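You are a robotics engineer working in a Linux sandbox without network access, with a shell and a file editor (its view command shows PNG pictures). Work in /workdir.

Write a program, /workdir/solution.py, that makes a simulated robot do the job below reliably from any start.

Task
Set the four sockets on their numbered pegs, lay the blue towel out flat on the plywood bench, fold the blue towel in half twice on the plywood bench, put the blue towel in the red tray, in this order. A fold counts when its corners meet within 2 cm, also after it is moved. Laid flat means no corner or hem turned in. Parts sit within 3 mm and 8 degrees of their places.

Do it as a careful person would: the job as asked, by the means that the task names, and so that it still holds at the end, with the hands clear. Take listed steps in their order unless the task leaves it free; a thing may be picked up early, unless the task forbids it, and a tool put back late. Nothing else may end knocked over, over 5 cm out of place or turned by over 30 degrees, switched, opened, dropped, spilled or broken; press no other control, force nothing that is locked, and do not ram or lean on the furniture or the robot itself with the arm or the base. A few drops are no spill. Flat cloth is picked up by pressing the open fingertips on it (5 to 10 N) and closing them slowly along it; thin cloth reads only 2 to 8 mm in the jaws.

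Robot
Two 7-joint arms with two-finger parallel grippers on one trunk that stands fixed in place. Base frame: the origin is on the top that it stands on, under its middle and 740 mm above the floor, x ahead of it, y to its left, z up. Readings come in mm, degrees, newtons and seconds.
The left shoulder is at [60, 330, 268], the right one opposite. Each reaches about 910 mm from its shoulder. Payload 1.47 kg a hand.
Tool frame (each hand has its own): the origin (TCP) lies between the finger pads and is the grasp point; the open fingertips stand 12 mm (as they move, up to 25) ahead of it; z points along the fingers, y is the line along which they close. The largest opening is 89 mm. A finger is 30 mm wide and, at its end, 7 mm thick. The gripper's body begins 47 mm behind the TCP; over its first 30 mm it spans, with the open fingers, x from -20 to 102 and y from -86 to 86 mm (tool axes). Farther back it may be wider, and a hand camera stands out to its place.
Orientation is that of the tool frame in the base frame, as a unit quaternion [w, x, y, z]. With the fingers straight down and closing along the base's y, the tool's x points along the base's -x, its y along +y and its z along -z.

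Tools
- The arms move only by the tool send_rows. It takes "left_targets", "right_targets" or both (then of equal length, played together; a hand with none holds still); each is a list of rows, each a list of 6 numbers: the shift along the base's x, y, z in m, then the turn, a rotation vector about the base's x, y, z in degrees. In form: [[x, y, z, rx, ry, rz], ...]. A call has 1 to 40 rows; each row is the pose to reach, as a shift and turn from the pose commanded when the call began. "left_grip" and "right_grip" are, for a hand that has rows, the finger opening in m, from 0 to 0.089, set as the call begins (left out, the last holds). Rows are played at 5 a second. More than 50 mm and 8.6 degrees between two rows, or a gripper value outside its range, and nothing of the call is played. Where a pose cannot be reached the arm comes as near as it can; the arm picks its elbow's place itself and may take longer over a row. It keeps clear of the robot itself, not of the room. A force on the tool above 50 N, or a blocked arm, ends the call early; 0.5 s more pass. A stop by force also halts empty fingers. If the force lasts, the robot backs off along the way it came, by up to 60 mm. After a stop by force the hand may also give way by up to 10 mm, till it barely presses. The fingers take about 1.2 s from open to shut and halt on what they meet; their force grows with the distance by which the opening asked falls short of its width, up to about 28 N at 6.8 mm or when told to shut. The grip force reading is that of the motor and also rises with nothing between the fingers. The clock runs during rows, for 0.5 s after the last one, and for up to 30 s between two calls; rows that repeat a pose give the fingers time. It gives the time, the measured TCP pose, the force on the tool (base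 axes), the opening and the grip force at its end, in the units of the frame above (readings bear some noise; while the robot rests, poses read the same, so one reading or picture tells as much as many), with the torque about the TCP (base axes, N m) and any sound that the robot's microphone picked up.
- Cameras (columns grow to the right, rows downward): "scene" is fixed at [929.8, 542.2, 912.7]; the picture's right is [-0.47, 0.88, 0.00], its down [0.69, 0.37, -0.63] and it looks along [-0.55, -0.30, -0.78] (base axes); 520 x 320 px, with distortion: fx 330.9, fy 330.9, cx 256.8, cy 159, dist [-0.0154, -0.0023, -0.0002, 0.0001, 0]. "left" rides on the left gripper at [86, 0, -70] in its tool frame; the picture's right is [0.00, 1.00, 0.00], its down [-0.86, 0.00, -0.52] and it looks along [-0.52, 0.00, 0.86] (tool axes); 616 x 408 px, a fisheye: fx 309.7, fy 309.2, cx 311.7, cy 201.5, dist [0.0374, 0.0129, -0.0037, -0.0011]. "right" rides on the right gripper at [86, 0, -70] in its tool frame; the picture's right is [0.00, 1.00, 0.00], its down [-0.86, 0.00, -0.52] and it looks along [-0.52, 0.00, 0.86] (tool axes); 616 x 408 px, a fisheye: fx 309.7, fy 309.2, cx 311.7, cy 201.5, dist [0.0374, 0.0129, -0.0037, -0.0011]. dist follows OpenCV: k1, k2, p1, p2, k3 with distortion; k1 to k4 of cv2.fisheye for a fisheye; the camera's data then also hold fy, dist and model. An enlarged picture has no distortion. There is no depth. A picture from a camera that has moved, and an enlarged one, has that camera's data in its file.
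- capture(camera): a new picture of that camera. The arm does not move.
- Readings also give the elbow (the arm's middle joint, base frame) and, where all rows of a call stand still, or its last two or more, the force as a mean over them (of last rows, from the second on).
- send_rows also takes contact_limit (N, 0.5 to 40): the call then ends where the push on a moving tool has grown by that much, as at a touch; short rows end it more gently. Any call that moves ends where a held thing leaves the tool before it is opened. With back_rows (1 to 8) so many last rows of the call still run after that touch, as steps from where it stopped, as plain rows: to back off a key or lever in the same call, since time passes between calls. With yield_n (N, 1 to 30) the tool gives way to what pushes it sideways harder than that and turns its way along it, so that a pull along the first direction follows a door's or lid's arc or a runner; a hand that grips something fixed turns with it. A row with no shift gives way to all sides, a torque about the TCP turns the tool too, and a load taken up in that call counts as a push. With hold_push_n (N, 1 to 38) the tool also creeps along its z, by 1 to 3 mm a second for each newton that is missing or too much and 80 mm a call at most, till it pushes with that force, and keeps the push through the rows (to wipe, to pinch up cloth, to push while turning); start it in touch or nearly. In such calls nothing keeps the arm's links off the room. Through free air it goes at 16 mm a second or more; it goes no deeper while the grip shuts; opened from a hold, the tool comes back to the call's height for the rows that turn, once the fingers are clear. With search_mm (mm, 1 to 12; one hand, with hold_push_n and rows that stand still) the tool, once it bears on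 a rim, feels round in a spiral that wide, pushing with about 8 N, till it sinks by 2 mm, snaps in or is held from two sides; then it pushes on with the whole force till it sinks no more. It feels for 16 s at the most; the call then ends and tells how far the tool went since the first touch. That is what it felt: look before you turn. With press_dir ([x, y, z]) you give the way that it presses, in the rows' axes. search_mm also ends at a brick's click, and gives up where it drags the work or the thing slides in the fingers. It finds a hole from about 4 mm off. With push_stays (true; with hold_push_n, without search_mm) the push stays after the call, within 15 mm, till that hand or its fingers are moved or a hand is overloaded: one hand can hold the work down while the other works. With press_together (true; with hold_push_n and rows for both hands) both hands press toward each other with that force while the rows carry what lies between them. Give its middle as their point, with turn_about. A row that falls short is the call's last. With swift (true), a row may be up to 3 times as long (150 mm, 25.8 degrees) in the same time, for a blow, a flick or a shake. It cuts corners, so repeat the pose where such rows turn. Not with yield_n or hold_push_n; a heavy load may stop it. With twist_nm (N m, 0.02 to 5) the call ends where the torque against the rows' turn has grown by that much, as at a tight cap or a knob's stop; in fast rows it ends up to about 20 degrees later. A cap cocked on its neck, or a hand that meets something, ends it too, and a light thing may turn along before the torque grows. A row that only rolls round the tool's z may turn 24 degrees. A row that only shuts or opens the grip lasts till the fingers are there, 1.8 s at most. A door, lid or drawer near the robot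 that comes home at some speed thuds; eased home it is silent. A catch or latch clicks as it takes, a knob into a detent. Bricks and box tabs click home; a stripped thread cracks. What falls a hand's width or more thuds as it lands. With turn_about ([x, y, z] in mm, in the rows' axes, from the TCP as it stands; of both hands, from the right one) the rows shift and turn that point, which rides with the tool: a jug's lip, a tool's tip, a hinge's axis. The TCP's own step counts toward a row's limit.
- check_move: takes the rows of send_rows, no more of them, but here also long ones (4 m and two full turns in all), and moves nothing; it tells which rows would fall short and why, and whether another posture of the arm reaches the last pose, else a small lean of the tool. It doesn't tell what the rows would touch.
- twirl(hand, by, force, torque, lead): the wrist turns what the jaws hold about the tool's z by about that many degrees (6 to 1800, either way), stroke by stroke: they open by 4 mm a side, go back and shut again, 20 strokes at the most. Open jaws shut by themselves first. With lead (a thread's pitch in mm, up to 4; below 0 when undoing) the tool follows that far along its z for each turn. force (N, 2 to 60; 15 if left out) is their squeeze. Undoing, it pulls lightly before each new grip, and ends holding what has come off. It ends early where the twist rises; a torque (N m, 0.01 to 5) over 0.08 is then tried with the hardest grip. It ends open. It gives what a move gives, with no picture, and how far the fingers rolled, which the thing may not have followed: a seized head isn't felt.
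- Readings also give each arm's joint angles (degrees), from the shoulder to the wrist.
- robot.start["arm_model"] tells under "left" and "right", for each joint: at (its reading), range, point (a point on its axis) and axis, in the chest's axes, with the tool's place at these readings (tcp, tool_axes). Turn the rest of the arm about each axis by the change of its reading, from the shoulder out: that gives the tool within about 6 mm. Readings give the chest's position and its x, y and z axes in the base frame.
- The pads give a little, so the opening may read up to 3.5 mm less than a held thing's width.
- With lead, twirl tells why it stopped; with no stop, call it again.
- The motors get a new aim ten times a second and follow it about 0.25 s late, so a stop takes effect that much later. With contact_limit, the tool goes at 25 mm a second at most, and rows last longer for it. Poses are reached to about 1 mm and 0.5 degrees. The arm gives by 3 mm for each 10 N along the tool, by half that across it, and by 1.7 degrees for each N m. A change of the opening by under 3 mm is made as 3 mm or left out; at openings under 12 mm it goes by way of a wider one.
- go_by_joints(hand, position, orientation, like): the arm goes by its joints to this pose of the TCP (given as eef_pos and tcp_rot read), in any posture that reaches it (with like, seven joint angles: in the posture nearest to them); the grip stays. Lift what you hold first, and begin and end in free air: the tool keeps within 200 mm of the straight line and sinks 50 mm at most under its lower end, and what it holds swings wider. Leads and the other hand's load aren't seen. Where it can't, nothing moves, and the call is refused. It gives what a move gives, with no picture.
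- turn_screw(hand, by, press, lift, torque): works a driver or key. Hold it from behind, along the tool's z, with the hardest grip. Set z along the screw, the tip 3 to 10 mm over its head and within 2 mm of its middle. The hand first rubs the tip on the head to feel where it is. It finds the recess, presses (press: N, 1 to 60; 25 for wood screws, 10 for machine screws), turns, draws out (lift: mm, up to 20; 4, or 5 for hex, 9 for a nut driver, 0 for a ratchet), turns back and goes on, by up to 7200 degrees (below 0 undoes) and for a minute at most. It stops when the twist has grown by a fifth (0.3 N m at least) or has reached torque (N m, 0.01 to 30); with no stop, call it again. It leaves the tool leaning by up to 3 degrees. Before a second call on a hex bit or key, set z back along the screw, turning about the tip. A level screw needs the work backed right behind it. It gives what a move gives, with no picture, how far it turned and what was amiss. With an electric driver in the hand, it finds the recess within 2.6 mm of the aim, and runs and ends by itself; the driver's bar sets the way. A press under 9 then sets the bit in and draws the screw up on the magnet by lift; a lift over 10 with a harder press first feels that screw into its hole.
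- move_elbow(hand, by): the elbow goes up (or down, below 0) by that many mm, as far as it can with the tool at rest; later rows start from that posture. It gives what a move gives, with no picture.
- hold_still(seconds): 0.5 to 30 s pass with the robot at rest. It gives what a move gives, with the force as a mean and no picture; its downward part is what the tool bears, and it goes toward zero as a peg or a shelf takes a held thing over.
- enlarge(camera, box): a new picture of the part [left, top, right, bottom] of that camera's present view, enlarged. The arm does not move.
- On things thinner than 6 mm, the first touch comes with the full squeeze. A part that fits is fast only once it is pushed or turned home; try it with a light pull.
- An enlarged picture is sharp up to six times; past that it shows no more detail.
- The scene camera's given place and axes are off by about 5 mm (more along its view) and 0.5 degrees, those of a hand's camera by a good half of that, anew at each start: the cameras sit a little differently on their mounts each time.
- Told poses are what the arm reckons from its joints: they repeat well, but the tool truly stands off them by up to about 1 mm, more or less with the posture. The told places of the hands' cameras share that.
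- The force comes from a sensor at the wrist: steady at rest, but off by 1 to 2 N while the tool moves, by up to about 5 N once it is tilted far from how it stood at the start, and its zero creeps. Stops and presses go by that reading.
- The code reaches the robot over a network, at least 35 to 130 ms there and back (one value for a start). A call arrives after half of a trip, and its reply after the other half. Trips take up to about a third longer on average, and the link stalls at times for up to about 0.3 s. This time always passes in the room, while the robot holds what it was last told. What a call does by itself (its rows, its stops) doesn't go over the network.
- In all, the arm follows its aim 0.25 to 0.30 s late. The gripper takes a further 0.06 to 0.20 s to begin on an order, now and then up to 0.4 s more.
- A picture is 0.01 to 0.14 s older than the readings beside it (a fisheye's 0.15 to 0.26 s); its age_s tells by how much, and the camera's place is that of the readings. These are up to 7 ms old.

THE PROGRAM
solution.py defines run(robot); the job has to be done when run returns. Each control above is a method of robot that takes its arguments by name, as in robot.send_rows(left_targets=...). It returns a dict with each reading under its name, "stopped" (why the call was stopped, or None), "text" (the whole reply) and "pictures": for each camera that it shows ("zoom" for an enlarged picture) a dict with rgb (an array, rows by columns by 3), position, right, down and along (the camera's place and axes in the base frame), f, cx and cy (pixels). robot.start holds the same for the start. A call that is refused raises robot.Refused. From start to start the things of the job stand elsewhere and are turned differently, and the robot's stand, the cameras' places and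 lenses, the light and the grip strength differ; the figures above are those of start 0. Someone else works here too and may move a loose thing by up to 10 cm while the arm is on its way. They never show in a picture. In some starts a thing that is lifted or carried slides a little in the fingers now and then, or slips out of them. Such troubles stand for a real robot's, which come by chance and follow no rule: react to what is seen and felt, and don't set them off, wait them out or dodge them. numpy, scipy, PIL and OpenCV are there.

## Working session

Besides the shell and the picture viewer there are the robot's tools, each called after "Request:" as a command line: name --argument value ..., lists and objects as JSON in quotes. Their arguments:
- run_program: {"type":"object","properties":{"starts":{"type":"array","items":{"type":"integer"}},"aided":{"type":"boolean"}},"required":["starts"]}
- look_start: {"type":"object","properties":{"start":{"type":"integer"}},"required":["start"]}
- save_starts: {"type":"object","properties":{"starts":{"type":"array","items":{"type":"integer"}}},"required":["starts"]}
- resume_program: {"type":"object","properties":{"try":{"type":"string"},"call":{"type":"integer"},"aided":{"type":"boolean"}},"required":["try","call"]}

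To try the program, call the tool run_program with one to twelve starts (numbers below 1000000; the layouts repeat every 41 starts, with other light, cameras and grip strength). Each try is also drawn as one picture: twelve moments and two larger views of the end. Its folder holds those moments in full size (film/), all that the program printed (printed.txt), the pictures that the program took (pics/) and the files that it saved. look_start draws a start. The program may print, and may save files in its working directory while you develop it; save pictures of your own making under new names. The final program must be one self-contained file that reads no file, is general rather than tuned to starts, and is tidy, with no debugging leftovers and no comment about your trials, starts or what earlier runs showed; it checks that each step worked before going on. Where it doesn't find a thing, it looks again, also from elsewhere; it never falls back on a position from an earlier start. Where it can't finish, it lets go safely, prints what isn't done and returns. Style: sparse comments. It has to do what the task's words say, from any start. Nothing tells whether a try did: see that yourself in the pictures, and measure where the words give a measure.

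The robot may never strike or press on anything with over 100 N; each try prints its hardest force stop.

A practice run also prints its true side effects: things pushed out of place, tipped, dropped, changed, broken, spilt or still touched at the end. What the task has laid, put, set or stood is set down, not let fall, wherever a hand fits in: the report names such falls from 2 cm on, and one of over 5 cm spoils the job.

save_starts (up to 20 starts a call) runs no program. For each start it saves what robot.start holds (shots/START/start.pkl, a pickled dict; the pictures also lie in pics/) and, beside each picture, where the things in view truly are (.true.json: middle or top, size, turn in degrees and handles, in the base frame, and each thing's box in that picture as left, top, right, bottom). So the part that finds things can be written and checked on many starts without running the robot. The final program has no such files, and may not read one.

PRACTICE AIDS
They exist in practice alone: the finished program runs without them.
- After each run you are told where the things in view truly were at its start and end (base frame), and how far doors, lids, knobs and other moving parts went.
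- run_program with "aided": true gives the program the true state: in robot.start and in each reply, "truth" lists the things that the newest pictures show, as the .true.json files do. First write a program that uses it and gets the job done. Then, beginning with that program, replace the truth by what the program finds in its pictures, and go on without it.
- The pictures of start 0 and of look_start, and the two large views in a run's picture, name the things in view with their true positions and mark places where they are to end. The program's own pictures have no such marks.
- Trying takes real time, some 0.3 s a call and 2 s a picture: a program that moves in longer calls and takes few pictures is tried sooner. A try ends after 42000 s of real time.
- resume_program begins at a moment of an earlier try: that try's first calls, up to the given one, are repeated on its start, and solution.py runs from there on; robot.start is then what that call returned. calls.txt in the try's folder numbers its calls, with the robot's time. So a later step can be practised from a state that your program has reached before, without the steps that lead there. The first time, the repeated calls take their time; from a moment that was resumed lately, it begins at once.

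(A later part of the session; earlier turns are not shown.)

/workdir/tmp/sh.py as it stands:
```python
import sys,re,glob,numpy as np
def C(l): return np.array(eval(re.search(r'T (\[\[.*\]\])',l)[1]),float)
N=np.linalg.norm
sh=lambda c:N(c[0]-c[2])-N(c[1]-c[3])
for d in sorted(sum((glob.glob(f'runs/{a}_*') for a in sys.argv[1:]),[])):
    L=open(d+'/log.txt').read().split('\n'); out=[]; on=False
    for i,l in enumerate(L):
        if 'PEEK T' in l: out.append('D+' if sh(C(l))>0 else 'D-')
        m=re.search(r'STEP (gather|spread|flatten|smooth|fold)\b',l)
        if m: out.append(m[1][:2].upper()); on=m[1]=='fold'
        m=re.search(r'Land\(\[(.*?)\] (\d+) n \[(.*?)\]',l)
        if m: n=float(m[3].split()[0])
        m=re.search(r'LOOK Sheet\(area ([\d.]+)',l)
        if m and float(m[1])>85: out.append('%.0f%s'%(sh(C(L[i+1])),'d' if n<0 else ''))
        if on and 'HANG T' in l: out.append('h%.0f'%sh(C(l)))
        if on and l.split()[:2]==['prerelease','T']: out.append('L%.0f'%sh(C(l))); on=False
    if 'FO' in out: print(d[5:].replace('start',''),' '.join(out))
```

```bash
cd /workdir && cat src/towel.py
```

```text
HOVER, LOW, HIGH = 150.0, 280.0, 860.0
HELD, LAYER = 1.25, 1.1
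# Turning a half over: angle, share of the way, height. Kept low, so that the fold only rolls on and no slack is left.
TURN = ((35, 0.05, 35), (70, 0.15, 60), (105, 0.32, 75), (135, 0.52, 72), (160, 0.75, 50), (180, 1, 12))
PINCH, PLUCK, STROKE, PUSH = 36.0, 50.0, 55.0, 80.0
INSET, JUT, DIAGONAL = 14.0, 28.0, heading((SHORT, LONG))


def on_tips(xy, z, yaw, lean=(0.0, 0.0)):
    """The pose that has the shut fingertips at this place."""
    p = pose(xy, z, yaw, lean)
    p[:3] += swing(p[4:]).apply(24 * UP)
    return p


def on_lower_tip(xy, z, opening, yaw, lean):
    p = pose(xy, z, yaw, lean)
    rot = tool_rot(p)
    p[:3] += rot.apply([0, np.sign(rot.apply([0, 1, 0])[2]) * opening / 2, -fingertip(opening)])
    return p


def tips_of(p):
    return p[:3] - swing(p[4:]).apply(24 * UP)


def shifted(p, by):
    return p + np.r_[by, 0, 0, 0, 0]


def turned(v, angle):
    return toward(angle) @ [v, across(v)]


def beside(point, yaw, lean, back):
    """Camera down, the fingers toward this point from where yaw heads."""
    return pose(point[:2] + back * toward(yaw), point[2], yaw, -lean * toward(yaw))


class Spot:
    """A place to take hold, the heading along which the jaws close there, and that in which the cloth runs off.

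    From a closer view, update tells where the place has got to."""

    def __init__(self, xy, closing, inward=0.0, update=None, opening=PINCH, corner=False, stroke=0):
        self.xy, self.closing, self.inward = xy, closing, inward
        self.update, self.opening, self.corner, self.stroke = update, opening, corner, stroke
        self.caught = corner and update is None

    @classmethod
    def on_corner(cls, sheet, tip, inset=38, opening=PINCH, stroke=0):
        xy = tip.xy + inset * tip.inward
        return cls(xy, heading(tip.inward), heading(tip.inward), lambda seen: xy + sheet.slide(seen, xy), opening, True, stroke)

    @classmethod
    def mid_hem(cls, sheet, ends, opposite):
        inward = unit((opposite - ends).sum(0))
        xy = sheet.nearest(ends.mean(0)) + INSET * inward
        return cls(xy, heading(inward) + 90, heading(inward), lambda seen: xy + sheet.slide(seen, xy, *ends))

    @classmethod
    def anywhere(cls, xy, closing):
        def update(seen):
            if seen.depth(xy) < 8:
                raise Trouble("the towel does not lie as expected")
            return xy

        return cls(xy, closing, closing, update, PLUCK)


class Bite:
    """A hold by the faces on what juts out over the bench's edge; the lower fingertip gets as near to its aim as it can."""

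    def __init__(self, aim, edge, inward, opening, yaw, lean):
        self.opening, self.attitude = opening, (yaw, lean)
        low = 13 - opening * toward(np.linalg.norm(lean))[1]
        p = on_lower_tip(aim, low, opening, yaw, lean)
        points = p[:3] + tool_rot(p).apply(hand_points(opening))
        self.short = ((points[points[:, 2] < 6, :2] - edge) @ inward).max() + 4
        self.tip = aim - max(0, self.short + 3) * inward
        # The finger comes in close to the bench and rises outward, along the arc of the drooping cloth.
        arc = aim - self.short * inward - self.tip
        self.way = [on_lower_tip(self.tip - back * unit(lean) + share * arc, z, opening, yaw, lean) for back, share, z in (
            (60, 1, 70), (60, 1, low), (0, 1, low), (0, 1, 0.75 * low), (0, 0.3, 0.45 * low), (0, 0, 0.15 * low), (0, 0, 4))]

    def closed_to(self, opening):
        return on_lower_tip(self.tip, 5, opening, *self.attitude)


class Packet:
    """The twice folded towel: its middle, and the ways along its hem and its side from where the four corners meet."""

    def __init__(self, middle, hem, side):
        self.middle, self.axes = middle, np.array([hem, side])
        self.corner = middle - [SHORT / 4, LONG / 4] @ self.axes
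        self.sense = np.sign(across(hem) @ side)

    def way(self, slant):
        return toward(slant) @ self.axes

    def moved(self, middle, turn):
        return Packet(middle, *(turned(v, turn) for v in self.axes))

    def cover(self):
        return self.middle + Grid((0, 0), (SHORT / 4, LONG / 4), SHORT / 8).points()[..., :2] @ self.axes


class Landing:
    """Where the middle of a held line ends, its heading and its way of travel.

    The descent tells how far back and how high it goes till then; beyond is the room that the hands need after it."""

    def __init__(self, end, angle, n, descent, beyond=0):
        self.end, self.angle, self.n, self.descent, self.beyond = end, angle, n, descent, beyond

    def stations(self, span):
        return [(self.end - back * self.n, self.angle, span, z) for back, z in self.descent]


class Overhang(Landing):
    """The doubled towel, drawn in over the bench's edge so that no corner hooks under, till one pair of corners juts out.

    There a hand can take both layers by their faces. The other, the keeper, still holds that end of the fold."""

    def __init__(self, edge, inward, skew, keeper):
        n, hang = toward(heading(inward) - skew), LONG / 2 - 12
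        self.edge, self.inward, self.skew, self.sense = edge, inward, skew, np.sign(skew)
        self.keeper, self.out = keeper, -self.sense * across(n)
        self.near = edge - (41 + abs(skew) / 6) * inward
        self.far = self.near - SHORT * self.out
        start, angle = hang + 115, 90 + wrap(heading(self.out) + (-90 if keeper == "left" else 90))
        super().__init__((self.near + self.far) / 2 + (hang - 3) * n, angle, n,
                         [(start, hang + 22), (start, hang - 65), (160, 95), (65, 70), (0, 8)])
        self.holds = [self.end + s * (SHORT / 2 - INSET) * self.out for s in (1, -1)]

    def stations(self, span):
        """It sets out less askew, so that all corners hang beyond the edge."""
        stations, turn = super().stations(span), 1.2 * (self.skew - 20 * self.sense)
        shift = span / 2 * (self.out - toward(heading(self.out) + turn))
        return [(middle + shift, angle + turn, span, z) for middle, angle, _, z in stations[:2]] + stations[2:]

    def keeping(self, yaw, tilt):
        """The keeper's way when this half is turned over."""
        a, b = self.holds[0], self.holds[1]
        return [on_tips(a + share * (b - a), z, yaw - self.sense * angle, -tilt * toward(angle)[1] * self.n) for angle, share, z in TURN]

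    def taking(self, arms):
        """For each way of the other hand: cost, bite and way over."""
        for lean, slant, camera in itertools.product((58, 45), (10, -10, 30), (0, 180)):
            yaw = arms.easy_yaw(other(self.keeper), self.near, heading(self.n) + camera)
            attitudes = [(yaw + self.sense * (angle - 90) * (1 - slant / 90),
                          lean * turned(self.n, self.sense * slant * toward(angle)[1])) for angle, *_ in ((0,), *TURN)]
            bite = Bite(self.near + 19 * self.n - 15 * self.out, self.edge, self.inward, 88, *attitudes[0])
            if bite.short < 4:
                way = [(self.holds[1] - self.holds[0]) @ self.n - 2, (self.far + self.near - 2 * bite.tip) @ self.out + 9]
                over = [on_tips(bite.tip + share * np.dot(way, [self.n, self.out]), max(z, 19), *attitude)
                        for (_, share, z), attitude in zip(TURN, attitudes[1:])]
                yield (58 - lean) / 8 + abs(slant - 10) / 15 + max(0, bite.short + 10) / 2, bite, over


class ClothHands:
    """Pinching, hanging and laying, with the choice of where."""

    def __init__(self, worker):
        self.worker, self.arms, self.eyes, self.bench = worker, worker.arms, worker.eyes, worker.bench
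        self.holding = {}
        self.spoilt = []

    def map_room(self, tray):
        def inside(mask):
            return (ndimage.distance_transform_edt(mask) - ndimage.distance_transform_edt(~mask)) * bench.grid.step

        bench = self.bench
        xy = bench.grid.points()[..., :2]
        bench.relief = np.maximum(WALL_TOP * ndimage.binary_dilation(bench.wall), RIM_TOP * (abs(tray.gap(xy) + 2) < 9))
        free = ~bench.wall & (tray.gap(xy) > 0) & (bench.rail.gap(xy) > 0) & (np.linalg.norm(xy, axis=2) > 55)
        for hand in HANDS:
            free &= np.linalg.norm(xy - self.arms.shoulder[hand][:2], axis=2) > 68
        self.room, self.clear, self.void = inside(free & bench.top), inside(free), inside(free & ~bench.top)
        cells = xy[::4, ::4][self.room[::4, ::4] > 10]
        self.cells = cells[self.awkward("left", cells) + self.awkward("right", cells) < 40]
        self.centre = self.cells[np.argmin(self.cramped(self.cells, 250) / 20 + self.awkward_pair(
            self.cells + [0, 230], self.cells - [0, 230]))]
        self.spot = self.cells[np.argmin(self.cramped(self.cells, 220) + (((self.cells - [300, 0]) / 14) ** 2).sum(1))]

    def cramped(self, xy, margin):
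        return (np.maximum(0, margin - self.bench.lookup(self.room, xy)) / 10) ** 2

    def hemmed_in(self, xy, margin):
        """As cramped, but beyond the bench's edge there is room."""
        return (np.maximum(0, margin - self.bench.lookup(self.clear, xy)) / 10) ** 2

    def awkward(self, hand, xy):
        """A quick guess at the strain of working at these places."""
        own, apart = (np.linalg.norm(xy - self.arms.shoulder[h][:2], axis=-1) for h in (hand, other(hand)))
        return ((np.maximum(0, 300 - own) / 45) ** 2 + (np.maximum(0, own - 540) / 55) ** 2
                + (np.maximum(0, 300 - apart) / 30) ** 2 + (np.maximum(0, 130 - xy[..., 0]) / 30) ** 2)

    def awkward_pair(self, a, b):
        sine = (a - b)[..., 1] / np.linalg.norm(a - b, axis=-1)
        return np.minimum(self.awkward("left", a) + self.awkward("right", b) + 2 * (1 - sine) ** 4,
                          self.awkward("left", b) + self.awkward("right", a) + 2 * (1 + sine) ** 4)

    def aloft(self, hand, xy, z, yaw, tilt=(0.0, 0.0)):
        """The fingertips at this place, leaning no more than the arm's length demands."""
        out = self.arms.outward(hand, xy)
        sense = 1 if self.arms.stretch(hand, on_tips(xy, z, yaw)) > 400 else -1
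        for lean in range(0, 64, 3):
            p = on_tips(xy, max(z, 7 + lean / 4), yaw, sense * lean * out + tilt)
            if min(190, 125 + z) < self.arms.stretch(hand, p) < 610:
                break
        return p

    def toil(self, hand, p, opening=PINCH):
        """The strain of a pose; without bound where the hand would touch something other than the bench."""
        points = p[:3] + tool_rot(p).apply(hand_points(opening))
        height = self.bench.height(points[:, :2], margin=6, cloth=0)
        return math.inf if ((height > 0) & (points[:, 2] < height + 5)).any() else self.arms.strain(hand, p)

    def worst(self, hand, poses):
        return max(self.toil(hand, p) for p in poses)

    def pinches(self, hand, spot):
        """Cost and pose of each way for this hand to take hold there, or to stroke outward from there."""
        options = []
        for turn, pitch in itertools.product((0, -180, 180), (0, -12, -24, 12, 24)):
            yaw = self.arms.easy_yaw(hand, spot.xy, spot.closing + 90, 180) + turn
            p = on_tips(spot.xy + np.sign(pitch) * 8 * toward(yaw), abs(pitch) / 4, yaw, pitch * toward(yaw))
            cost = max(self.toil(hand, shifted(p, -out * toward(spot.inward)), spot.opening) for out in {0, spot.stroke})
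            cost += abs(pitch) / (4 if spot.opening > PLUCK else 15) + 5 * sum(dist(p, old) < 14 for old in self.spoilt)
            options.append((cost, p))
        return cheapest(options)

    def singles(self, hands, spot, cost=0.0):
        return [(cost + more, {hand: (p, spot)}) for hand in hands for more, p in self.pinches(hand, spot)]

    def pairings(self, left, right):
        crossing = 2 * (1 - unit(left.xy - right.xy)[1]) ** 4
        for (cost, p), (more, q) in itertools.product(self.pinches("left", left), self.pinches("right", right)):
            gap = min(hand_gap(p, q), hand_gap(on_tips(left.xy, 0, p[3]), on_tips(right.xy, 0, q[3])))
            if gap > 16 and crossing < 8.5:
                yield cost + more + crossing + (max(0, 45 - gap) / 16) ** 2, {"left": (p, left), "right": (q, right)}

    def pairs(self, a, b):
        return [*self.pairings(a, b), *self.pairings(b, a)]

    def hover(self, p):
        return raised(p, HOVER - p[2])

    def approach(self, grips):
        """Brings the hands, one after the other, over their pinches if the way down is open."""
        arms = self.arms
        for order in itertools.permutations(grips):
            ways = {hand: [arms.aim[hand]] for hand in grips}
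            for hand in order:
                for p in arms.way(hand, self.hover(grips[hand][0]), TRAVEL):
                    for h in grips:
                        ways[h].append(p if h == hand else ways[h][-1])
            if arms.possible({h: ways[h] + [grips[h][0]] for h in grips}):
                for hand in order:
                    p, spot = grips[hand]
                    arms.move(hand, *arms.way(hand, self.hover(p), TRAVEL), grip=spot.opening)
                return True
        return False

    def reach(self, options):
        """Approaches the cheapest option that works; each is a cost and, hand by hand, a pose and its spot."""
        for (_, grips), afresh in itertools.product(cheapest(options, 12), (False, True)):
            for hand in HANDS:
                if hand not in self.holding and (afresh or hand not in grips or self.arms.astray(hand)):
                    self.worker.park(hand)
            if self.approach(grips):
                return grips
        raise Trouble("the towel is out of reach")

    def glance(self, hand):
        return Sheet(self.bench, [self.eyes.look(hand)], self.arms.aim[hand], half=300, step=1.0)

    def corrected(self, grips):
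        return {hand: shifted(p, spot.update(self.glance(hand)) - spot.xy) for hand, (p, spot) in grips.items()}

    def take(self, options):
        """Both hands look before either touches, and they close together, so that neither pulls the other's place away."""
        grips = self.reach(options)
        self.spoilt += [p for p, _ in grips.values()]
        poses = self.corrected(grips)
        self.arms.follow({hand: [self.hover(p), raised(p, 30)] for hand, p in poses.items()})
        for hand, (_, spot) in grips.items():
            self.holding[hand] = spot
            if spot.opening == PLUCK and self.pluck(hand, poses[hand]):
                del poses[hand]
        self.pinch(poses)
        if min(map(self.arms.width, grips)) < HELD:
            raise Trouble("the pinch is empty")
        del self.spoilt[-len(grips):]
        return grips

    def touch(self, hand, p):
        halt = self.arms.attempt({hand: [raised(p, -5)]}, contact_limit=4)
        if not halt or "reach" in halt:
            raise Trouble("the fingers met nothing")

    def pluck(self, hand, p):
        """Takes a fold that stands up. Tells whether there was one."""
        self.arms.move(hand, raised(p, 22))
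< truncated lines 306-385 >
...      for hand in HANDS:
            arms.lift_elbow(hand)
        self.tauten(longest)

    def tauten(self, longest):
        arms, (middle, angle, _) = self.arms, self.line()
        taut = self.abreast([(middle, angle, longest, tips_of(arms.aim["left"])[2])], self.turns())

        def tension():
            return (arms.force("right") - arms.force("left"))[:2] @ toward(angle) / 2

        slack = tension()
        for _ in range(4):
            if not arms.attempt(taut, contact_limit=2.2) or tension() > slack + 1.3:
                break
        self.check_hold()
        return self.line()[2]

    def check_hold(self):
        if min(self.arms.width(hand) for hand in self.holding) < 1:
            raise Trouble("the towel slipped")

    def descent(self, hang, drag, last, dipping):
        """How far short of its end and how high the held edge goes while a hanging sheet is laid."""
        start = hang + drag + 45
        if dipping:
            return [(start, hang + 22), (start, hang - 70), (170, 115), (65, 70), (0, last)]
        taut = [(hang * u ** 2 + drag * (0.6 * u ** 3 + 0.4 * u), hang * u) for u in (0.85, 0.65, 0.45, 0.25)]
        return [(start, hang + 22), *taut, (0, last)]

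    def lay_places(self, shape, full_drag, sides, onward, last):
        """Where to lay a hanging sheet, best drawn in over the bench's edge; shape is its outline along and behind the held line."""
        cover = np.linspace(np.linspace(shape[0], shape[1], 5), np.linspace(shape[3], shape[2], 5), 6).reshape(-1, 2)
        hang, span = cover[:, 1].max(), self.line()[2]
        for angle, side, drag in itertools.product(range(0, 181, 10), sides, (full_drag, 5)):
            e = toward(angle)
            n = side * across(e)

            def place(s, t):
                return self.cells + s * e - t * n

            cost = np.max([self.cramped(place(s, t), 40) + 3 * self.hemmed_in(place(s, t), 25)
                           + self.hemmed_in(place(s, t + drag), 10) / 3 for s, t in cover], 0)
            cost[cost > 70] = math.inf
            for back, weight in ((0, 1), (hang + drag + 45, 0.15)):
                cost += weight * (self.awkward("left", place(span / 2, back)) + self.awkward("right", place(-span / 2, back)))
            dipping = np.min([self.bench.lookup(self.void, place(s, hang + drag + 45)) for s, _ in shape], 0) > 35
            cost += 2 * (1 - e[1]) ** 4 + onward(place) + (full_drag - drag) / 20 - 5 * dipping
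            for _ in range(2):
                best = int(np.argmin(cost))
                yield cost[best], Landing(self.cells[best], angle, n, self.descent(hang, drag, last, dipping[best]), 35)
                cost = cost + 99 * (np.linalg.norm(self.cells - self.cells[best], axis=1) < 35)

    def lay(self, places):
        """Draws what hangs between the hands down on the bench, at the cheapest of these landings that works."""
        arms, turns = self.arms, self.turns()
        middle, angle, span = self.line()
        options = []
        for cost, place in cheapest(places, 50):
            down = place.stations(span - 3)
            over = [(middle + s * (down[0][0] - middle), angle + s * (down[0][1] - angle), *down[0][2:]) for s in (0.25, 0.5, 0.75, 1)]
            over, down = self.abreast(over, turns), self.abreast(down, turns)
            cost += sum(self.worst(hand, way + [shifted(way[-1], place.beyond * place.n)]) for hand, way in down.items())
            options.append((cost + abs(place.angle - angle) / 60, place, over, down))
        for _, place, over, down in cheapest(options):
            if arms.possible({hand: [*over[hand], shifted(way[0], -20 * place.n), *way] for hand, way in down.items()}):
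                arms.follow(over, speed=140)
                arms.wait(0.5)
                self.check_hold()
                arms.follow(down, speed=110)
                return place
        raise Trouble("there is no room for the towel")

    def release(self, hands, aside=(0, 0)):
        hands = list(hands)
        for hand in hands:
            del self.holding[hand]
        self.arms.grip(hands, 30)
        self.arms.attempt({hand: [raised(shifted(self.arms.aim[hand], aside), z) for z in (3, 100)] for hand in hands})

    def unpinch(self, n):
        """Lands the two held corners tip outward, draws them taut and opens the pinches while pressing."""
        arms, line = self.arms, toward(self.line()[1])

        def moved(*steps):
            return {hand: [raised(shifted(arms.aim[hand], out * self.worker.side(hand) * line + on * n), up)
                           for out, on, up in steps] for hand in HANDS}

        arms.follow(moved((-10, -3, -13), (-17, -5, -21), (-3, 13, -21)), speed=60)
        for hand in HANDS:
            arms.attempt({hand: [raised(arms.aim[hand], -12)]}, contact_limit=4)
        self.holding = {}
        arms.send(moved(*[(0, 0, -2.4)] * 4), {hand: 40 for hand in HANDS})
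        arms.attempt(moved((14, 14, 0)), speed=60)
        arms.attempt(moved((0, 0, 100)))

    def bite(self, hand, bite, layers):
        """The lower finger stays in place while the jaws shut."""
        arms = self.arms
        arms.move(hand, *bite.way[:2], grip=bite.opening)
        if not arms.attempt({hand: bite.way[2:]}, contact_limit=6):
            for opening in np.arange(0, bite.opening, 22)[::-1]:
                arms.send({hand: [bite.closed_to(opening)]}, {hand: opening})
        if not LAYER * (layers - 0.6) < arms.width(hand) < 20:
            arms.grip(hand, 40)
            arms.attempt({hand: [shifted(arms.aim[hand], -60 * unit(bite.attitude[1])), bite.way[0]]})
            raise Trouble("the corners were missed")
        self.holding[hand] = Spot(bite.tip, 0)

    def slip_out(self, hand):
        """Lets go of a bite and draws the fingers off it."""
        arms, p = self.arms, self.arms.aim[hand]
        del self.holding[hand]
        p = on_lower_tip(tips_of(p), max(20, tips_of(p)[2]), 12, p[3], p[4:])
        arms.send({hand: [p]}, {hand: 12})
        arms.move(hand, raised(shifted(p, -50 * unit(p[4:])), 12), speed=60)
        arms.withdraw(hand, HOVER)

    def turn_over(self, place):
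        """Takes the jutting corners from below and above, and with both hands turns their half over onto the other."""
        arms, keeper, hand = self.arms, place.keeper, other(place.keeper)
        options = cheapest((cost + self.worst(hand, bite.way + over), bite, over) for cost, bite, over in place.taking(arms))
        for (_, bite, over), tilt in itertools.product(options, (35, 15, 0)):
            keeping = place.keeping(arms.aim[keeper][3], tilt)
            if arms.possible({hand: bite.way + over, keeper: [arms.aim[keeper]] * len(bite.way) + keeping}):
                break
        else:
            raise Trouble("the corners are out of reach")
        self.bite(hand, bite, 2)
        arms.follow({hand: over, keeper: keeping}, speed=100)
        self.check_hold()
        self.release([keeper])  # First, since the side between the hands is taut and springs toward the one that holds.
        self.slip_out(hand)

    def carryings(self, hand, packet, bite, tray):
        """Cost, goal, way up and way down for each way to hang the packet by its corners and draw it down into the tray."""
        arms, (yaw, lean), hold = self.arms, bite.attitude, packet.axes @ (bite.tip - packet.corner)
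        slant, hang = heading(packet.axes @ lean), dist(hold, (SHORT / 2, LONG / 2))

        def stance(packet, back, z, yaw, lean):
            """The higher the hand, the more nearly plumb is the packet's diagonal."""
            share, askew = np.clip((z - 30) / (hang - 30), 0, 1), DIAGONAL - slant
            xy = packet.corner + hold @ packet.axes + back * packet.way(DIAGONAL)
            return self.aloft(hand, xy, z, yaw + share * packet.sense * askew,
                              (1 - share) * lean * packet.way(slant) + share * askew * packet.way(DIAGONAL - 90))

        up = [stance(packet, share * hang, z, yaw, np.linalg.norm(lean)) for share, z in ((0.05, 85), (0.3, 185), (0.8, hang + 60))]
        # Drawn in over the rim, the lowest corner cannot turn under.
        descent = (hang + 80, hang + 60), (hang + 80, hang), (hang + 55, hang - 65), (hang - 50, hang - 95), (70, 80), (0, 28)
        for side, sense, lean in itertools.product((toward(tray.yaw), -toward(tray.yaw)), (1, -1), (50, 38)):
            axes = sense * across(side), side
            goal = Packet(tray.middle + 16 * toward(slant) @ axes, *axes)
            last = arms.easy_yaw(hand, tray.middle, heading(packet.axes @ toward(yaw) @ axes))
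            down = [stance(goal, back, z, last, lean) for back, z in descent]
            cost = self.worst(hand, [down[0], down[-1]]) / 2 + min(30, self.worst(hand, down)) / 5 + abs(last - yaw) / 60
            # It hangs hollow toward its underside, and lands true only with that side up.
            yield cost + dist(down[-1][4:], 50 * goal.way(slant)) / 3 + 100 * (goal.sense == packet.sense), goal, up, down

    def way_round(self, hand, goal):
        """The hand's lean turns with it."""
        p = self.arms.aim[hand]
        a, b, turn = tips_of(p), tips_of(goal), goal[3] - p[3]
        return [on_tips(a + s * (b - a), b[2], p[3] + s * turn, turned((1 - s) * p[4:] + s * turned(goal[4:], -turn), s * turn))
                for s in np.linspace(0, 1, 7)[1:]]

    def dangle(self, hand, z=HIGH, turn=0):
        """Lets the towel hang from level fingers, high over the open bench."""
        way = turn - 80 * self.worker.side(hand)
        return on_tips(self.spot, z, way, 95 * toward(way))

    def find_tail(self, hand, tip):
        """Goes round the hanging towel's lower end, camera down. Gives nothing if that is out of view."""
        arms, views = self.arms, []
        yaws = self.worker.side(hand) * np.array([97, 67, 37]) - np.clip(tip[1], -40, 40) / 5
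        for yaw in yaws[::1 if abs(arms.aim[hand][3]) > 55 else -1]:
            arms.attempt({hand: [beside(tip - 28 * UP, yaw, 60, 160)]}, grips={hand: OPEN})
            sights = low_points(self.eyes.look(hand), tip[:2])
            if sights:
                views.append(sights)
                tail = Tail(views, tip)
                tip = np.clip(tail.tip, at(self.spot - 130, LOW), at(self.spot + 130, LOW + 170))
            elif not views:
                break
        return tail if len(views) > 1 and dist(tail.tip, tip) < 1 else None

    def close_on(self, hand, tail, opening):
        """Comes up from below, the pads as nearly along the corner's plane as may be. Tells whether it holds."""
        arms, options = self.arms, []
        for yaw in self.worker.side(hand) * np.arange(20, 101, 5):
            way = [beside(tail.hold - 45 * UP, yaw, 85, 130), beside(tail.hold - 45 * UP, yaw, 108, 60), beside(tail.hold, yaw, 108, 5)]
            askew = abs(wrap(yaw - tail.plane, 180))
            if askew < 33 and dist(beside(tail.hold, yaw, 0, 377)[:2], arms.shoulder[hand][:2]) > 250:
                options.append((askew ** 2 + (abs(yaw) - 55) ** 2 / 5, way))
        for _, way in cheapest(options):
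            if arms.possible({hand: way}):
                arms.move(hand, *way[:2], grip=opening)
                arms.move(hand, way[2], speed=90)
                arms.grip(hand, 0)
                if arms.width(hand) > HELD:
                    self.holding[hand] = Spot(tail.hold, 0, corner=True)
                    return True
                arms.move(hand, way[0], grip=OPEN)
                break
        return False

    def catch(self, hand, opening):
        """Hangs the towel up and takes its lowest corner flat between the other hand's pads, which leaves no crease."""
        arms, free = self.arms, other(hand)
        heights = iter((HIGH, 760, 660, HIGH) if self.holding[hand].corner else (670, 590, 760, 510, HIGH))
        z, turns, tip = next(heights), [0], at(self.spot, LOW + 50)
        if arms.astray(free) or dist(arms.aim[free][:2], self.spot) < 150 or arms.aim[free][2] < 280:
            self.worker.park(free)
        if arms.aim[hand][2] < 200:
            arms.move(hand, arms.here(hand, z=200))
        for _ in range(9):
            if len(turns) > 1 or dist(arms.aim[hand], self.dangle(hand, z, turns[0])) > 1:
                arms.move(hand, *(self.dangle(hand, z, turn) for turn in turns), speed=200)
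                arms.wait(1)
            self.check_hold()
            tail, turn = self.find_tail(free, tip), turns[-1]
            if not tail:
                z, turns, tip = next(heights, None), [turn], at(self.spot, LOW + 50)
                arms.attempt({free: [beside(tip, 60 * self.worker.side(free), 60, 220)]})
                if z is None:
                    break
            elif tail.doubt < 3.5 and self.close_on(free, tail, opening):
                return
            else:
                askew = 55 * self.worker.side(free) - tail.plane
                more = min((t - turn for t in range(-45, 46, 5) if abs(t - turn) > 18), key=lambda t: abs(wrap(askew - t, 180)))
                turns = np.linspace(turn, turn + more, 5)
                tip = at(self.spot, 0) + Rotation.from_euler("z", more, degrees=True).apply(tail.tip - at(self.spot, 0))
        self.let_go()
        raise Trouble("no corner was caught")

    def level(self, upper):
        """Brings both holds side by side, fingers down, by turning the line between them. Tells how long that was."""
        arms, lower, side = self.arms, other(upper), self.worker.side(upper)
        length = dist(arms.aim[upper][:3], arms.aim[lower][:3])
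        radius = max(85, 0.4 * length)
        half = radius * toward(90 * side)
        arms.follow({upper: [pose(self.spot + 0.8 * half, 340 + radius, 0, 45 * toward(-50 * side)), pose(self.spot + half, 340, 90 * side)],
                     lower: [beside(at(self.spot - 0.7 * half, 340), -75 * side, 55, 0), pose(self.spot - half, 340, -90 * side)]}, speed=200)
        self.check_hold()
        return length

    def keep_one(self):
        """After a mishap: lets go with all but one hand that is worth going on with, and names it."""
        arms = self.arms
        aloft = [hand for hand, spot in self.holding.items() if arms.width(hand) > 1 and (arms.pos(hand)[2] > 90 or spot.caught)]
        for hand in [hand for hand in self.holding if hand not in aloft[:1]]:
            self.release([hand])
        return aloft[0] if aloft else None

    def let_go(self):
        """Puts down whatever is still held, in the open."""
        arms, hand = self.arms, self.keep_one()
        if hand and arms.pos(hand)[2] > 90:
            way = unit(self.centre - arms.shoulder[other(hand)][:2])
            arms.attempt({hand: [self.aloft(hand, self.centre + t * way, z, arms.azimuth(hand, self.centre))
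                                 for t, z in ((-60, 520), (70, 40))]}, speed=200)
        if hand:
            self.release([hand])
        for hand in HANDS:
            arms.withdraw(hand, HOVER)
```

```bash
cd /workdir && cat src/cloth.py; cat mk.sh t.sh; cat exp/full.py
```

```text
LONG, SHORT = 450.0, 292.0
TRAY = np.array([310.0, 240.0])


class Tip:
    """A corner of an outline, from the stretch of outline round it."""

    def __init__(self, line, index):
        self.xy = line[index]
        self.ways = [line.take(index + sense * np.arange(240), 0, mode="wrap") for sense in (1, -1)]
        arms = [way[4:31] for way in self.ways]
        self.sides = [unit(arm[-8:].mean(0) - arm[:8].mean(0)) for arm in arms]
        self.inward = unit(self.sides[0] + self.sides[1])
        self.angle = (heading(self.sides[1]) - heading(self.sides[0])) % 360
        self.flaw = abs(self.angle - 90) / 4 + max(
            np.abs((arm - self.xy) @ across(side)).max() for arm, side in zip(arms, self.sides))


class Hem:
    """One side of a square corner, as far as it is seen to run straight."""

    def __init__(self, tip, side):
        self.tip, self.way = tip, tip.ways[side]
        k = 25
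        while k < 228 and unit(self.way[k + 10] - self.way[k]) @ unit(self.way[k] - tip.xy) > 0.87:
            k += 1
        self.along, self.free = unit(self.way[k] - tip.xy), dist(self.way[k + 3], tip.xy)
        self.inside = across(self.along) * (1 - 2 * side)

    def place(self, along, inside):
        return self.tip.xy + along * self.along + inside * self.inside

    def shadow(self, picture):
        """How plainly a dark line runs on where the hem leaves the outline, as it does over a lower layer."""
        along, inside = np.meshgrid(self.free + np.arange(6, 90, 1.5), np.arange(-13, 14), indexing="ij")
        points = np.dstack([self.place(along[..., None], inside[..., None]), np.full(along.shape, 3)])
        light = ndimage.gaussian_filter(np.log(picture.sample(points, picture.light.sum(2)) + 1), (3, 1.3))
        cloth = ndimage.minimum_filter(picture.sample(points, clothy(picture).astype(np.uint8)), 5)
        dip = np.clip((light[:, :-14] + light[:, 14:]) / 2 - light[:, 7:-7], -0.06, 0.06)
        return (dip * cloth[:, :-14] * cloth[:, 14:]).mean(0).max()


class Sheet:
    """The towel's outline as seen from above, counter-clockwise in steps of 2 mm."""

    def __init__(self, bench, pictures, near, z=2.0, half=480, step=2.0):
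        grid = Grid(near, half, step)
        points = grid.points(z)
        blue, best = np.zeros(grid.shape, np.float32), np.zeros(grid.shape)
        for picture in pictures:
            cloth = clothy(picture)
            clear = (cloth | woody(picture) | dyed(picture, 0)).astype(np.uint8)
            clear = cv2.morphologyEx(clear, cv2.MORPH_CLOSE, np.ones((7, 7)))
            clear[:235 if picture.model == "fisheye" else None] = 1
            weight = (picture.sample(points, clear.astype(np.float32)) > 0.99) / np.linalg.norm(points - picture.pos, axis=2)
            blue = np.where(weight > best, picture.sample(points, cloth.astype(np.float32)), blue)
            best = np.maximum(best, weight)
        mask = (blue > 0.5) & ~bench.lookup(bench.wall, points)
        mask = cv2.morphologyEx(mask.astype(np.uint8), cv2.MORPH_CLOSE, np.ones((3, 3)))
        contours = cv2.findContours(mask, cv2.RETR_EXTERNAL, cv2.CHAIN_APPROX_NONE)[0]
        contours = [c for c in contours if cv2.contourArea(c) * step ** 2 > 1200 and bench.lookup(bench.top, grid.xy(c)).any()]
        if not contours:
            raise Trouble("the towel is not in sight")
        contour = max(contours, key=cv2.contourArea)[::-1, 0]
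        self.picture, self.grid, self.unseen = pictures[-1], grid, ndimage.binary_dilation(best == 0, np.ones((5, 5)), border_value=1)
        self.hidden = grid.xy(contour[self.unseen[contour[:, 1], contour[:, 0]]])
        line = ndimage.gaussian_filter1d(grid.xy(contour), 1.0, axis=0, mode="wrap")
        line = np.r_[line, line[:1]]
        run = np.r_[0, np.cumsum(np.linalg.norm(np.diff(line, axis=0), axis=1))]
        self.line = np.column_stack([np.interp(np.arange(0, run[-1], 2), run, v) for v in line.T])
        self.polygon = self.line.astype(np.float32)
        self.area = cv2.contourArea(self.polygon)
        box = cv2.boxPoints(cv2.minAreaRect(self.polygon)).astype(float)
        self.box = box if dist(box[0], box[1]) > dist(box[1], box[2]) else np.roll(box, 1, 0)
        self.middle, self.axis = box.mean(0), unit(self.box[1] - self.box[0])

        a, b = (np.roll(self.line, k, 0) - self.line for k in (-14, 14))
        angles = (np.arctan2(b[:, 1], b[:, 0]) - np.arctan2(a[:, 1], a[:, 0])) % (2 * math.pi)
        sharp = (angles == ndimage.minimum_filter1d(angles, 21, mode="wrap")) & (angles < 2.45)
        self.tips = [Tip(self.line, i) for i in np.flatnonzero(sharp)]

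    def depth(self, xy):
        """How far inside the outline a point lies."""
        return cv2.pointPolygonTest(self.polygon, (float(xy[0]), float(xy[1])), True)

    def nearest(self, xy):
        return self.line[np.argmin(np.linalg.norm(self.line - xy, axis=1))]

    def slide(self, seen, *places):
        """By how much the outline round these places lies elsewhere in a later view."""
        near = (spatial.distance.cdist(self.line, places).min(1) < 70) & ~seen.grid.lookup(seen.unseen, self.line)
        if near.sum() < 10:
            raise Trouble("the towel does not lie as expected")
        points, tree = self.line[near], spatial.cKDTree(seen.line)
        shift = np.zeros(2)
        for _ in range(40):
            gaps, nearest = tree.query(points + shift)
            shift += np.average(seen.line[nearest] - points - shift, 0, 1 / (8 + gaps))
        if np.median(gaps) > 4 or np.linalg.norm(shift) > 30:
            raise Trouble("the towel does not lie as expected")
        return shift

    def hems(self, flaw, free):
        """Those that run from sound, plainly seen corners."""
        tips = [tip for tip in self.tips if tip.flaw < flaw and all(dist(tip.xy, xy) > 10 for xy in self.hidden)]
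        return [hem for hem in (Hem(tip, side) for tip in tips for side in (0, 1)) if hem.free > free]

    def covered(self, hem, picture):
        """Whether another hem crosses over this one."""
        return any(dist(h.place(h.free, 0), hem.place(hem.free, 0)) < 30 and h.shadow(picture) > max(0.012, hem.shadow(picture))
                   for h in self.hems(25, 25))

    def ends(self):
        """The tips that reach farthest into the corners of the outline's box; each two share a long side."""
        ways = [unit(unit(c - self.box[i - 1]) + unit(c - self.box[i - 3])) for i, c in enumerate(self.box)]
        return [Tip(self.line, np.argmax(self.line @ way)) for way in ways]

    def corners(self):
        return np.array([tip.xy for tip in self.ends()])

    def frame(self, length, width):
        """The corners of the rectangle of this size that fits best, minding stray corners little."""
        seen, weights = self.corners() @ [1, 1j], np.ones(4)
        ideal = (np.array([-1, 1, 1, -1]) * length + 1j * np.array([-1, -1, 1, 1]) * width) / 2
        for _ in range(20):
            shape = ideal - np.average(ideal, weights=weights)
            turn = (weights * seen * shape.conj()).sum()
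            fit = np.average(seen, weights=weights) + shape * turn / abs(turn)
            weights = 1 / (abs(fit - seen) + 4)
        return np.column_stack([fit.real, fit.imag])

    def misfit(self, length, width):
        """By how much the outline departs from a rectangle of this size."""
        frame = self.frame(length, width)
        local = (self.line - frame.mean(0)) @ np.array([unit(frame[1] - frame[0]), unit(frame[3] - frame[0])]).T
        rim = (abs(local) - [length / 2, width / 2]).max(1)
        return float(max(np.linalg.norm(frame - self.corners(), axis=1).max(), abs(rim).max()))

    def streak(self, xy):
        """How dark the darkest streak round this place is; ridges and stray hems show so."""
        points = np.array([p for p in Grid(xy, 100, 3).points(4).reshape(-1, 3) if dist(p[:2], xy) < 100 and self.depth(p) > 10])
        light = np.log1p(self.picture.sample(points[None], cv2.GaussianBlur(self.picture.light.sum(2), (0, 0), 2)))[0]
        return np.percentile(points @ np.linalg.lstsq(points, light, rcond=None)[0] - light, 97)

    def faults(self):
        """For each corner of the open towel, how far it is from lying flat: up to 1 passes."""
        corners = self.corners()
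        short = [LONG - 8, SHORT - 6] * 2 - np.linalg.norm(np.roll(corners, -1, 0) - corners, axis=1)
        rim = np.abs([cv2.pointPolygonTest(np.float32(corners), xy.tolist(), True) for xy in self.line])
        owners = spatial.distance.cdist(corners, self.line).argmin(0)
        flaws, dents, streaks = np.array([(tip.flaw, rim[owners == k].max(initial=0), self.streak(tip.xy))
                                          for k, tip in enumerate(self.ends())]).T
        return np.max([np.maximum(short, np.roll(short, 1)), dents, 1.2 * flaws], 0) / 13 + (flaws + dents) / 200 + streaks


class Sight:
    """The line of sight to a hanging corner, and the slopes of its two edges."""

    def __init__(self, picture, mask, tip):
        self.eye, self.ray = picture.pos, unit(tip - picture.pos)
        self.right = at(unit(across(self.ray)), 0)
        self.up = np.cross(self.ray, self.right)
        angles = np.radians(np.arange(-80, 81, 2))
        ring = tip + 22 * (np.outer(np.sin(angles), self.right) + np.outer(np.cos(angles), self.up))
        covered = angles[picture.sample(ring[None], mask)[0] > 0]
        self.slopes = covered[[0, -1]] if len(covered) else np.zeros(2)

    def short(self, tip):
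        """Seen edge on, a corner ends too soon."""
        return (self.eye - tip) @ self.up

    def misfit(self, tip):
        short = self.short(tip)
        return [(self.eye - tip) @ self.right / (2 + max(0, short) / 3), short / (9 if short > 0 else 1.5)]


def low_points(picture, near):
    """The lowest points of the towel that hangs near this place, seen from a little below."""
    blue = cv2.GaussianBlur(picture.tint @ np.float32([-1, 1]), (0, 0), 1)
    dark = -np.log((cv2.GaussianBlur(picture.light[..., 0], (0, 0), 0.7) + 3) / 100)
    likely = (blue + 0.4 * dark > 0.65) & (blue > 0.6)
    likely[240:, abs(np.arange(picture.w) - picture.c[0]) > 95] = False
    core = ndimage.binary_opening(likely & (blue > 0.8), np.ones((3, 3)))
    mask = ndimage.binary_dilation(core, iterations=60, mask=likely).astype(np.uint8)
    upright = Grid((0, picture.pos[2] + 135), (180, 130), 1).points()
    points = at(near, 0) + upright[..., :1] * at(across(unit(picture.pos[:2] - near)), 0) + upright[..., 1:2] * UP
    labels = ndimage.label(picture.sample(points, mask))[0]
    body = labels == 1 + np.argmax(np.bincount(labels.ravel(), minlength=2)[1:])
    if body.sum() < 500 or body[0].any():
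        return []
    bottom = np.where(body.any(0), body.argmax(0), 999)
    lows, count = ndimage.label((bottom == ndimage.minimum_filter1d(bottom, 31)) & (bottom < bottom.min() + 35))
    columns = [int(np.median(np.flatnonzero(lows == k + 1))) for k in range(count)]
    return [Sight(picture, mask, points[bottom[u], u]) for u in sorted(columns, key=lambda u: bottom[u])[:3]]


class Tail:
    """The square corner that best explains some sights: its tip, a point just inside it and the heading of its plane."""

    def __init__(self, views, near):
        def fit(sights):
            def misfit(tip):
                return np.r_[np.ravel([s.misfit(tip) for s in sights]), (tip[:2] - near[:2]) / 80]

            return optimize.least_squares(misfit, near, loss="soft_l1"), sights

        found, sights = min(map(fit, itertools.product(*views)), key=lambda f: f[0].cost + f[0].x[2] / 15)
        self.tip, self.doubt = found.x, found.cost
        tilts = range(-40, 41, 8)
        guesses = np.array(list(itertools.product(range(0, 180, 5), tilts, tilts, (29, 37, 45))))
        turns, half = Rotation.from_euler("ZXY", guesses[:, :3], degrees=True), np.radians(guesses[:, 3])
        hems = np.array([turns.apply(np.c_[side * np.sin(half), 0 * half, np.cos(half)]) for side in (1, -1)])
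        cost = (((guesses[:, 1:] - [0, 0, 45]) / [15, 15, 8]) ** 2).sum(1)
        for s in sights:
            slopes = np.sort(np.arctan2(hems @ s.right, hems @ s.up), axis=0).T
            errors = slopes - (s.slopes if s.short(self.tip) < 6 else slopes.mean(1, keepdims=True))
            cost += 3 * np.log1p((errors / 0.2) ** 2).sum(1)
        best = np.argmin(cost)
        self.plane, self.hold = guesses[best, 0], self.tip + 19 * unit(hems[:, best].sum(0))
        self.guess, self.cost = guesses[best], cost[best]


class Tray:
    """The rectangle that best parts red from plywood."""

    def __init__(self, pictures, near):
        grid = Grid(near, 360, 3)
        red = sum(p.sample(grid.points(24), dyed(p, 0).astype(np.float32) - woody(p)) for p in pictures)
        offsets = Grid((0, 0), 225, 3).points()[..., :2]
        best = -math.inf
        for yaw in range(0, 180, 2):
            self.middle, self.yaw = np.zeros(2), yaw
            gap = self.gap(offsets)
            score = cv2.filter2D(red, -1, -np.sign(gap) * np.where(abs(gap) < 20, 1, 0.2 * (gap < 0)))
            if score.max() > best:
                best, found = score.max(), (grid.xy(np.unravel_index(score.argmax(), score.shape)[::-1]), yaw)
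        self.middle, self.yaw = found
        self.sure = best > 1500

    def gap(self, xy):
        """How far outside the rim these points lie."""
        e = toward(self.yaw)
        return (abs((xy - self.middle) @ np.array([e, across(e)]).T) - TRAY / 2).max(-1)
#!/bin/bash
# usage: mk.sh file...  (concatenate into solution.py)
cd /workdir
: > solution.py
for f in "$@"; do cat $f >> solution.py; printf '\n\n' >> solution.py; done
python3 -m py_compile solution.py
#!/bin/bash
cd /workdir; ./b.sh src/cloth.py src/towel.py src/folder.py src/dbg.py src/dbg2.py "$@"
cd /workdir/tmp && python3 -c "import sys; sys.path.insert(0, '/workdir'); import solution" && echo built
TMAX = 760
def run(robot):
    W = Worker(robot)
    try:
        SocketSetter(W).set_all()
        log(f"[{W.arms.now['t']} #{_n[0]}] STEP sockets done")
        TowelFolder(W).do_all()
        log("STEP DONE")
    except (Trouble, SystemError) as e:
        log("TROUBLE end", e); print("TROUBLE", e)
    log("END", W.arms.now["t"])
```

```bash
cd /workdir && (python3 tmp/sh.py 134; python3 tmp/dd.py 134) 2>&1 | cut -c1-260
```

```text
134_205 GA D+ SP 15d SM -28d FO h-20 L-2 D-
134_206 GA D+ 13 SM -35 SM 16 FO h12 L21 D+
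134_208 GA D+ D+ 18 FL 21 SM -40 SM -5 FO h-4 L-6 D-
134_209 GA D+ D+ 8 SP 3d SM -11d FO h-12 L4 D+
134_211 GA GA GA D- D- -14d FL -19d SM 13d FO h4 L18 D+
134_212 GA D+ D+ D+ 30 FL 13 SM -10 FO h-2 L14 D+ GA GA D+ D+ D+
134_213 GA D+ D+ GA D- SP 5d FL -11d SP -2d SM 36d FO h30 L42 D+
134_218 GA D+ 22d FL 28d SM -31d SM 10d FO h8 L6 D+
134_235 GA D+ D+ 22d FL 32d SM -33d SM 4d FO h3 L4 D+
134_start205  l 20 ang  140 | flat d -27 -28 n   1   3 | hang d -10 -11 n  -1   0 | laid d   1  -4 n   0  -1 | bite d  -1  -4 n   0  -1
134_start206  l 20 ang  143 | flat d  13  13 n  -4  -2 | hang d   7   5 n  -3   1 | laid d  10  10 n   9   1 | bite d   9  10 n   3   1
134_start208  l 20 ang   39 | flat d   6   6 n   1  -1 | hang d   2   2 n   1  -1 | laid d   1   3 n  12   1 | bite d   2   2 n   4   0
134_start209  l 20 ang  129 | flat d -17 -13 n  -9  -2 | hang d -11  -1 n   2   0 | laid d   1   2 n   5   0 | bite d  -1   2 n   4   0
134_start211  l 25 ang    0 | flat d  14  18 n   1  -5 | hang d   2   2 n  -3  -2 | laid d   9  10 n  -8  -5 | bite d  15  10 n -14  -5
134_start212  l 20 ang  144 | flat d -10  -9 n  -4  -3 | hang d  -2  -0 n   2  -1 | laid d   8   5 n  19  -1 | bite d   8   5 n  19  -0
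134_start213  l 20 ang  141 | flat d -28 -37 n  -7  -7 | hang d -11 -19 n   1  -6 | laid d -15 -25 n  -8  -7 | bite d -16 -26 n  -4  -6
134_start218  r -25 ang   -2 | flat d   8   6 n  -5  -3 | hang d   4   4 n   2   0 | laid d   2   3 n   8   1 | bite d   1   3 n   4   1
134_start235  l 25 ang    2 | flat d   1   3 n  -3  -1 | hang d   1   2 n  -2   1 | laid d   3   0 n   1   1 | bite d   1   0 n   4   1
```

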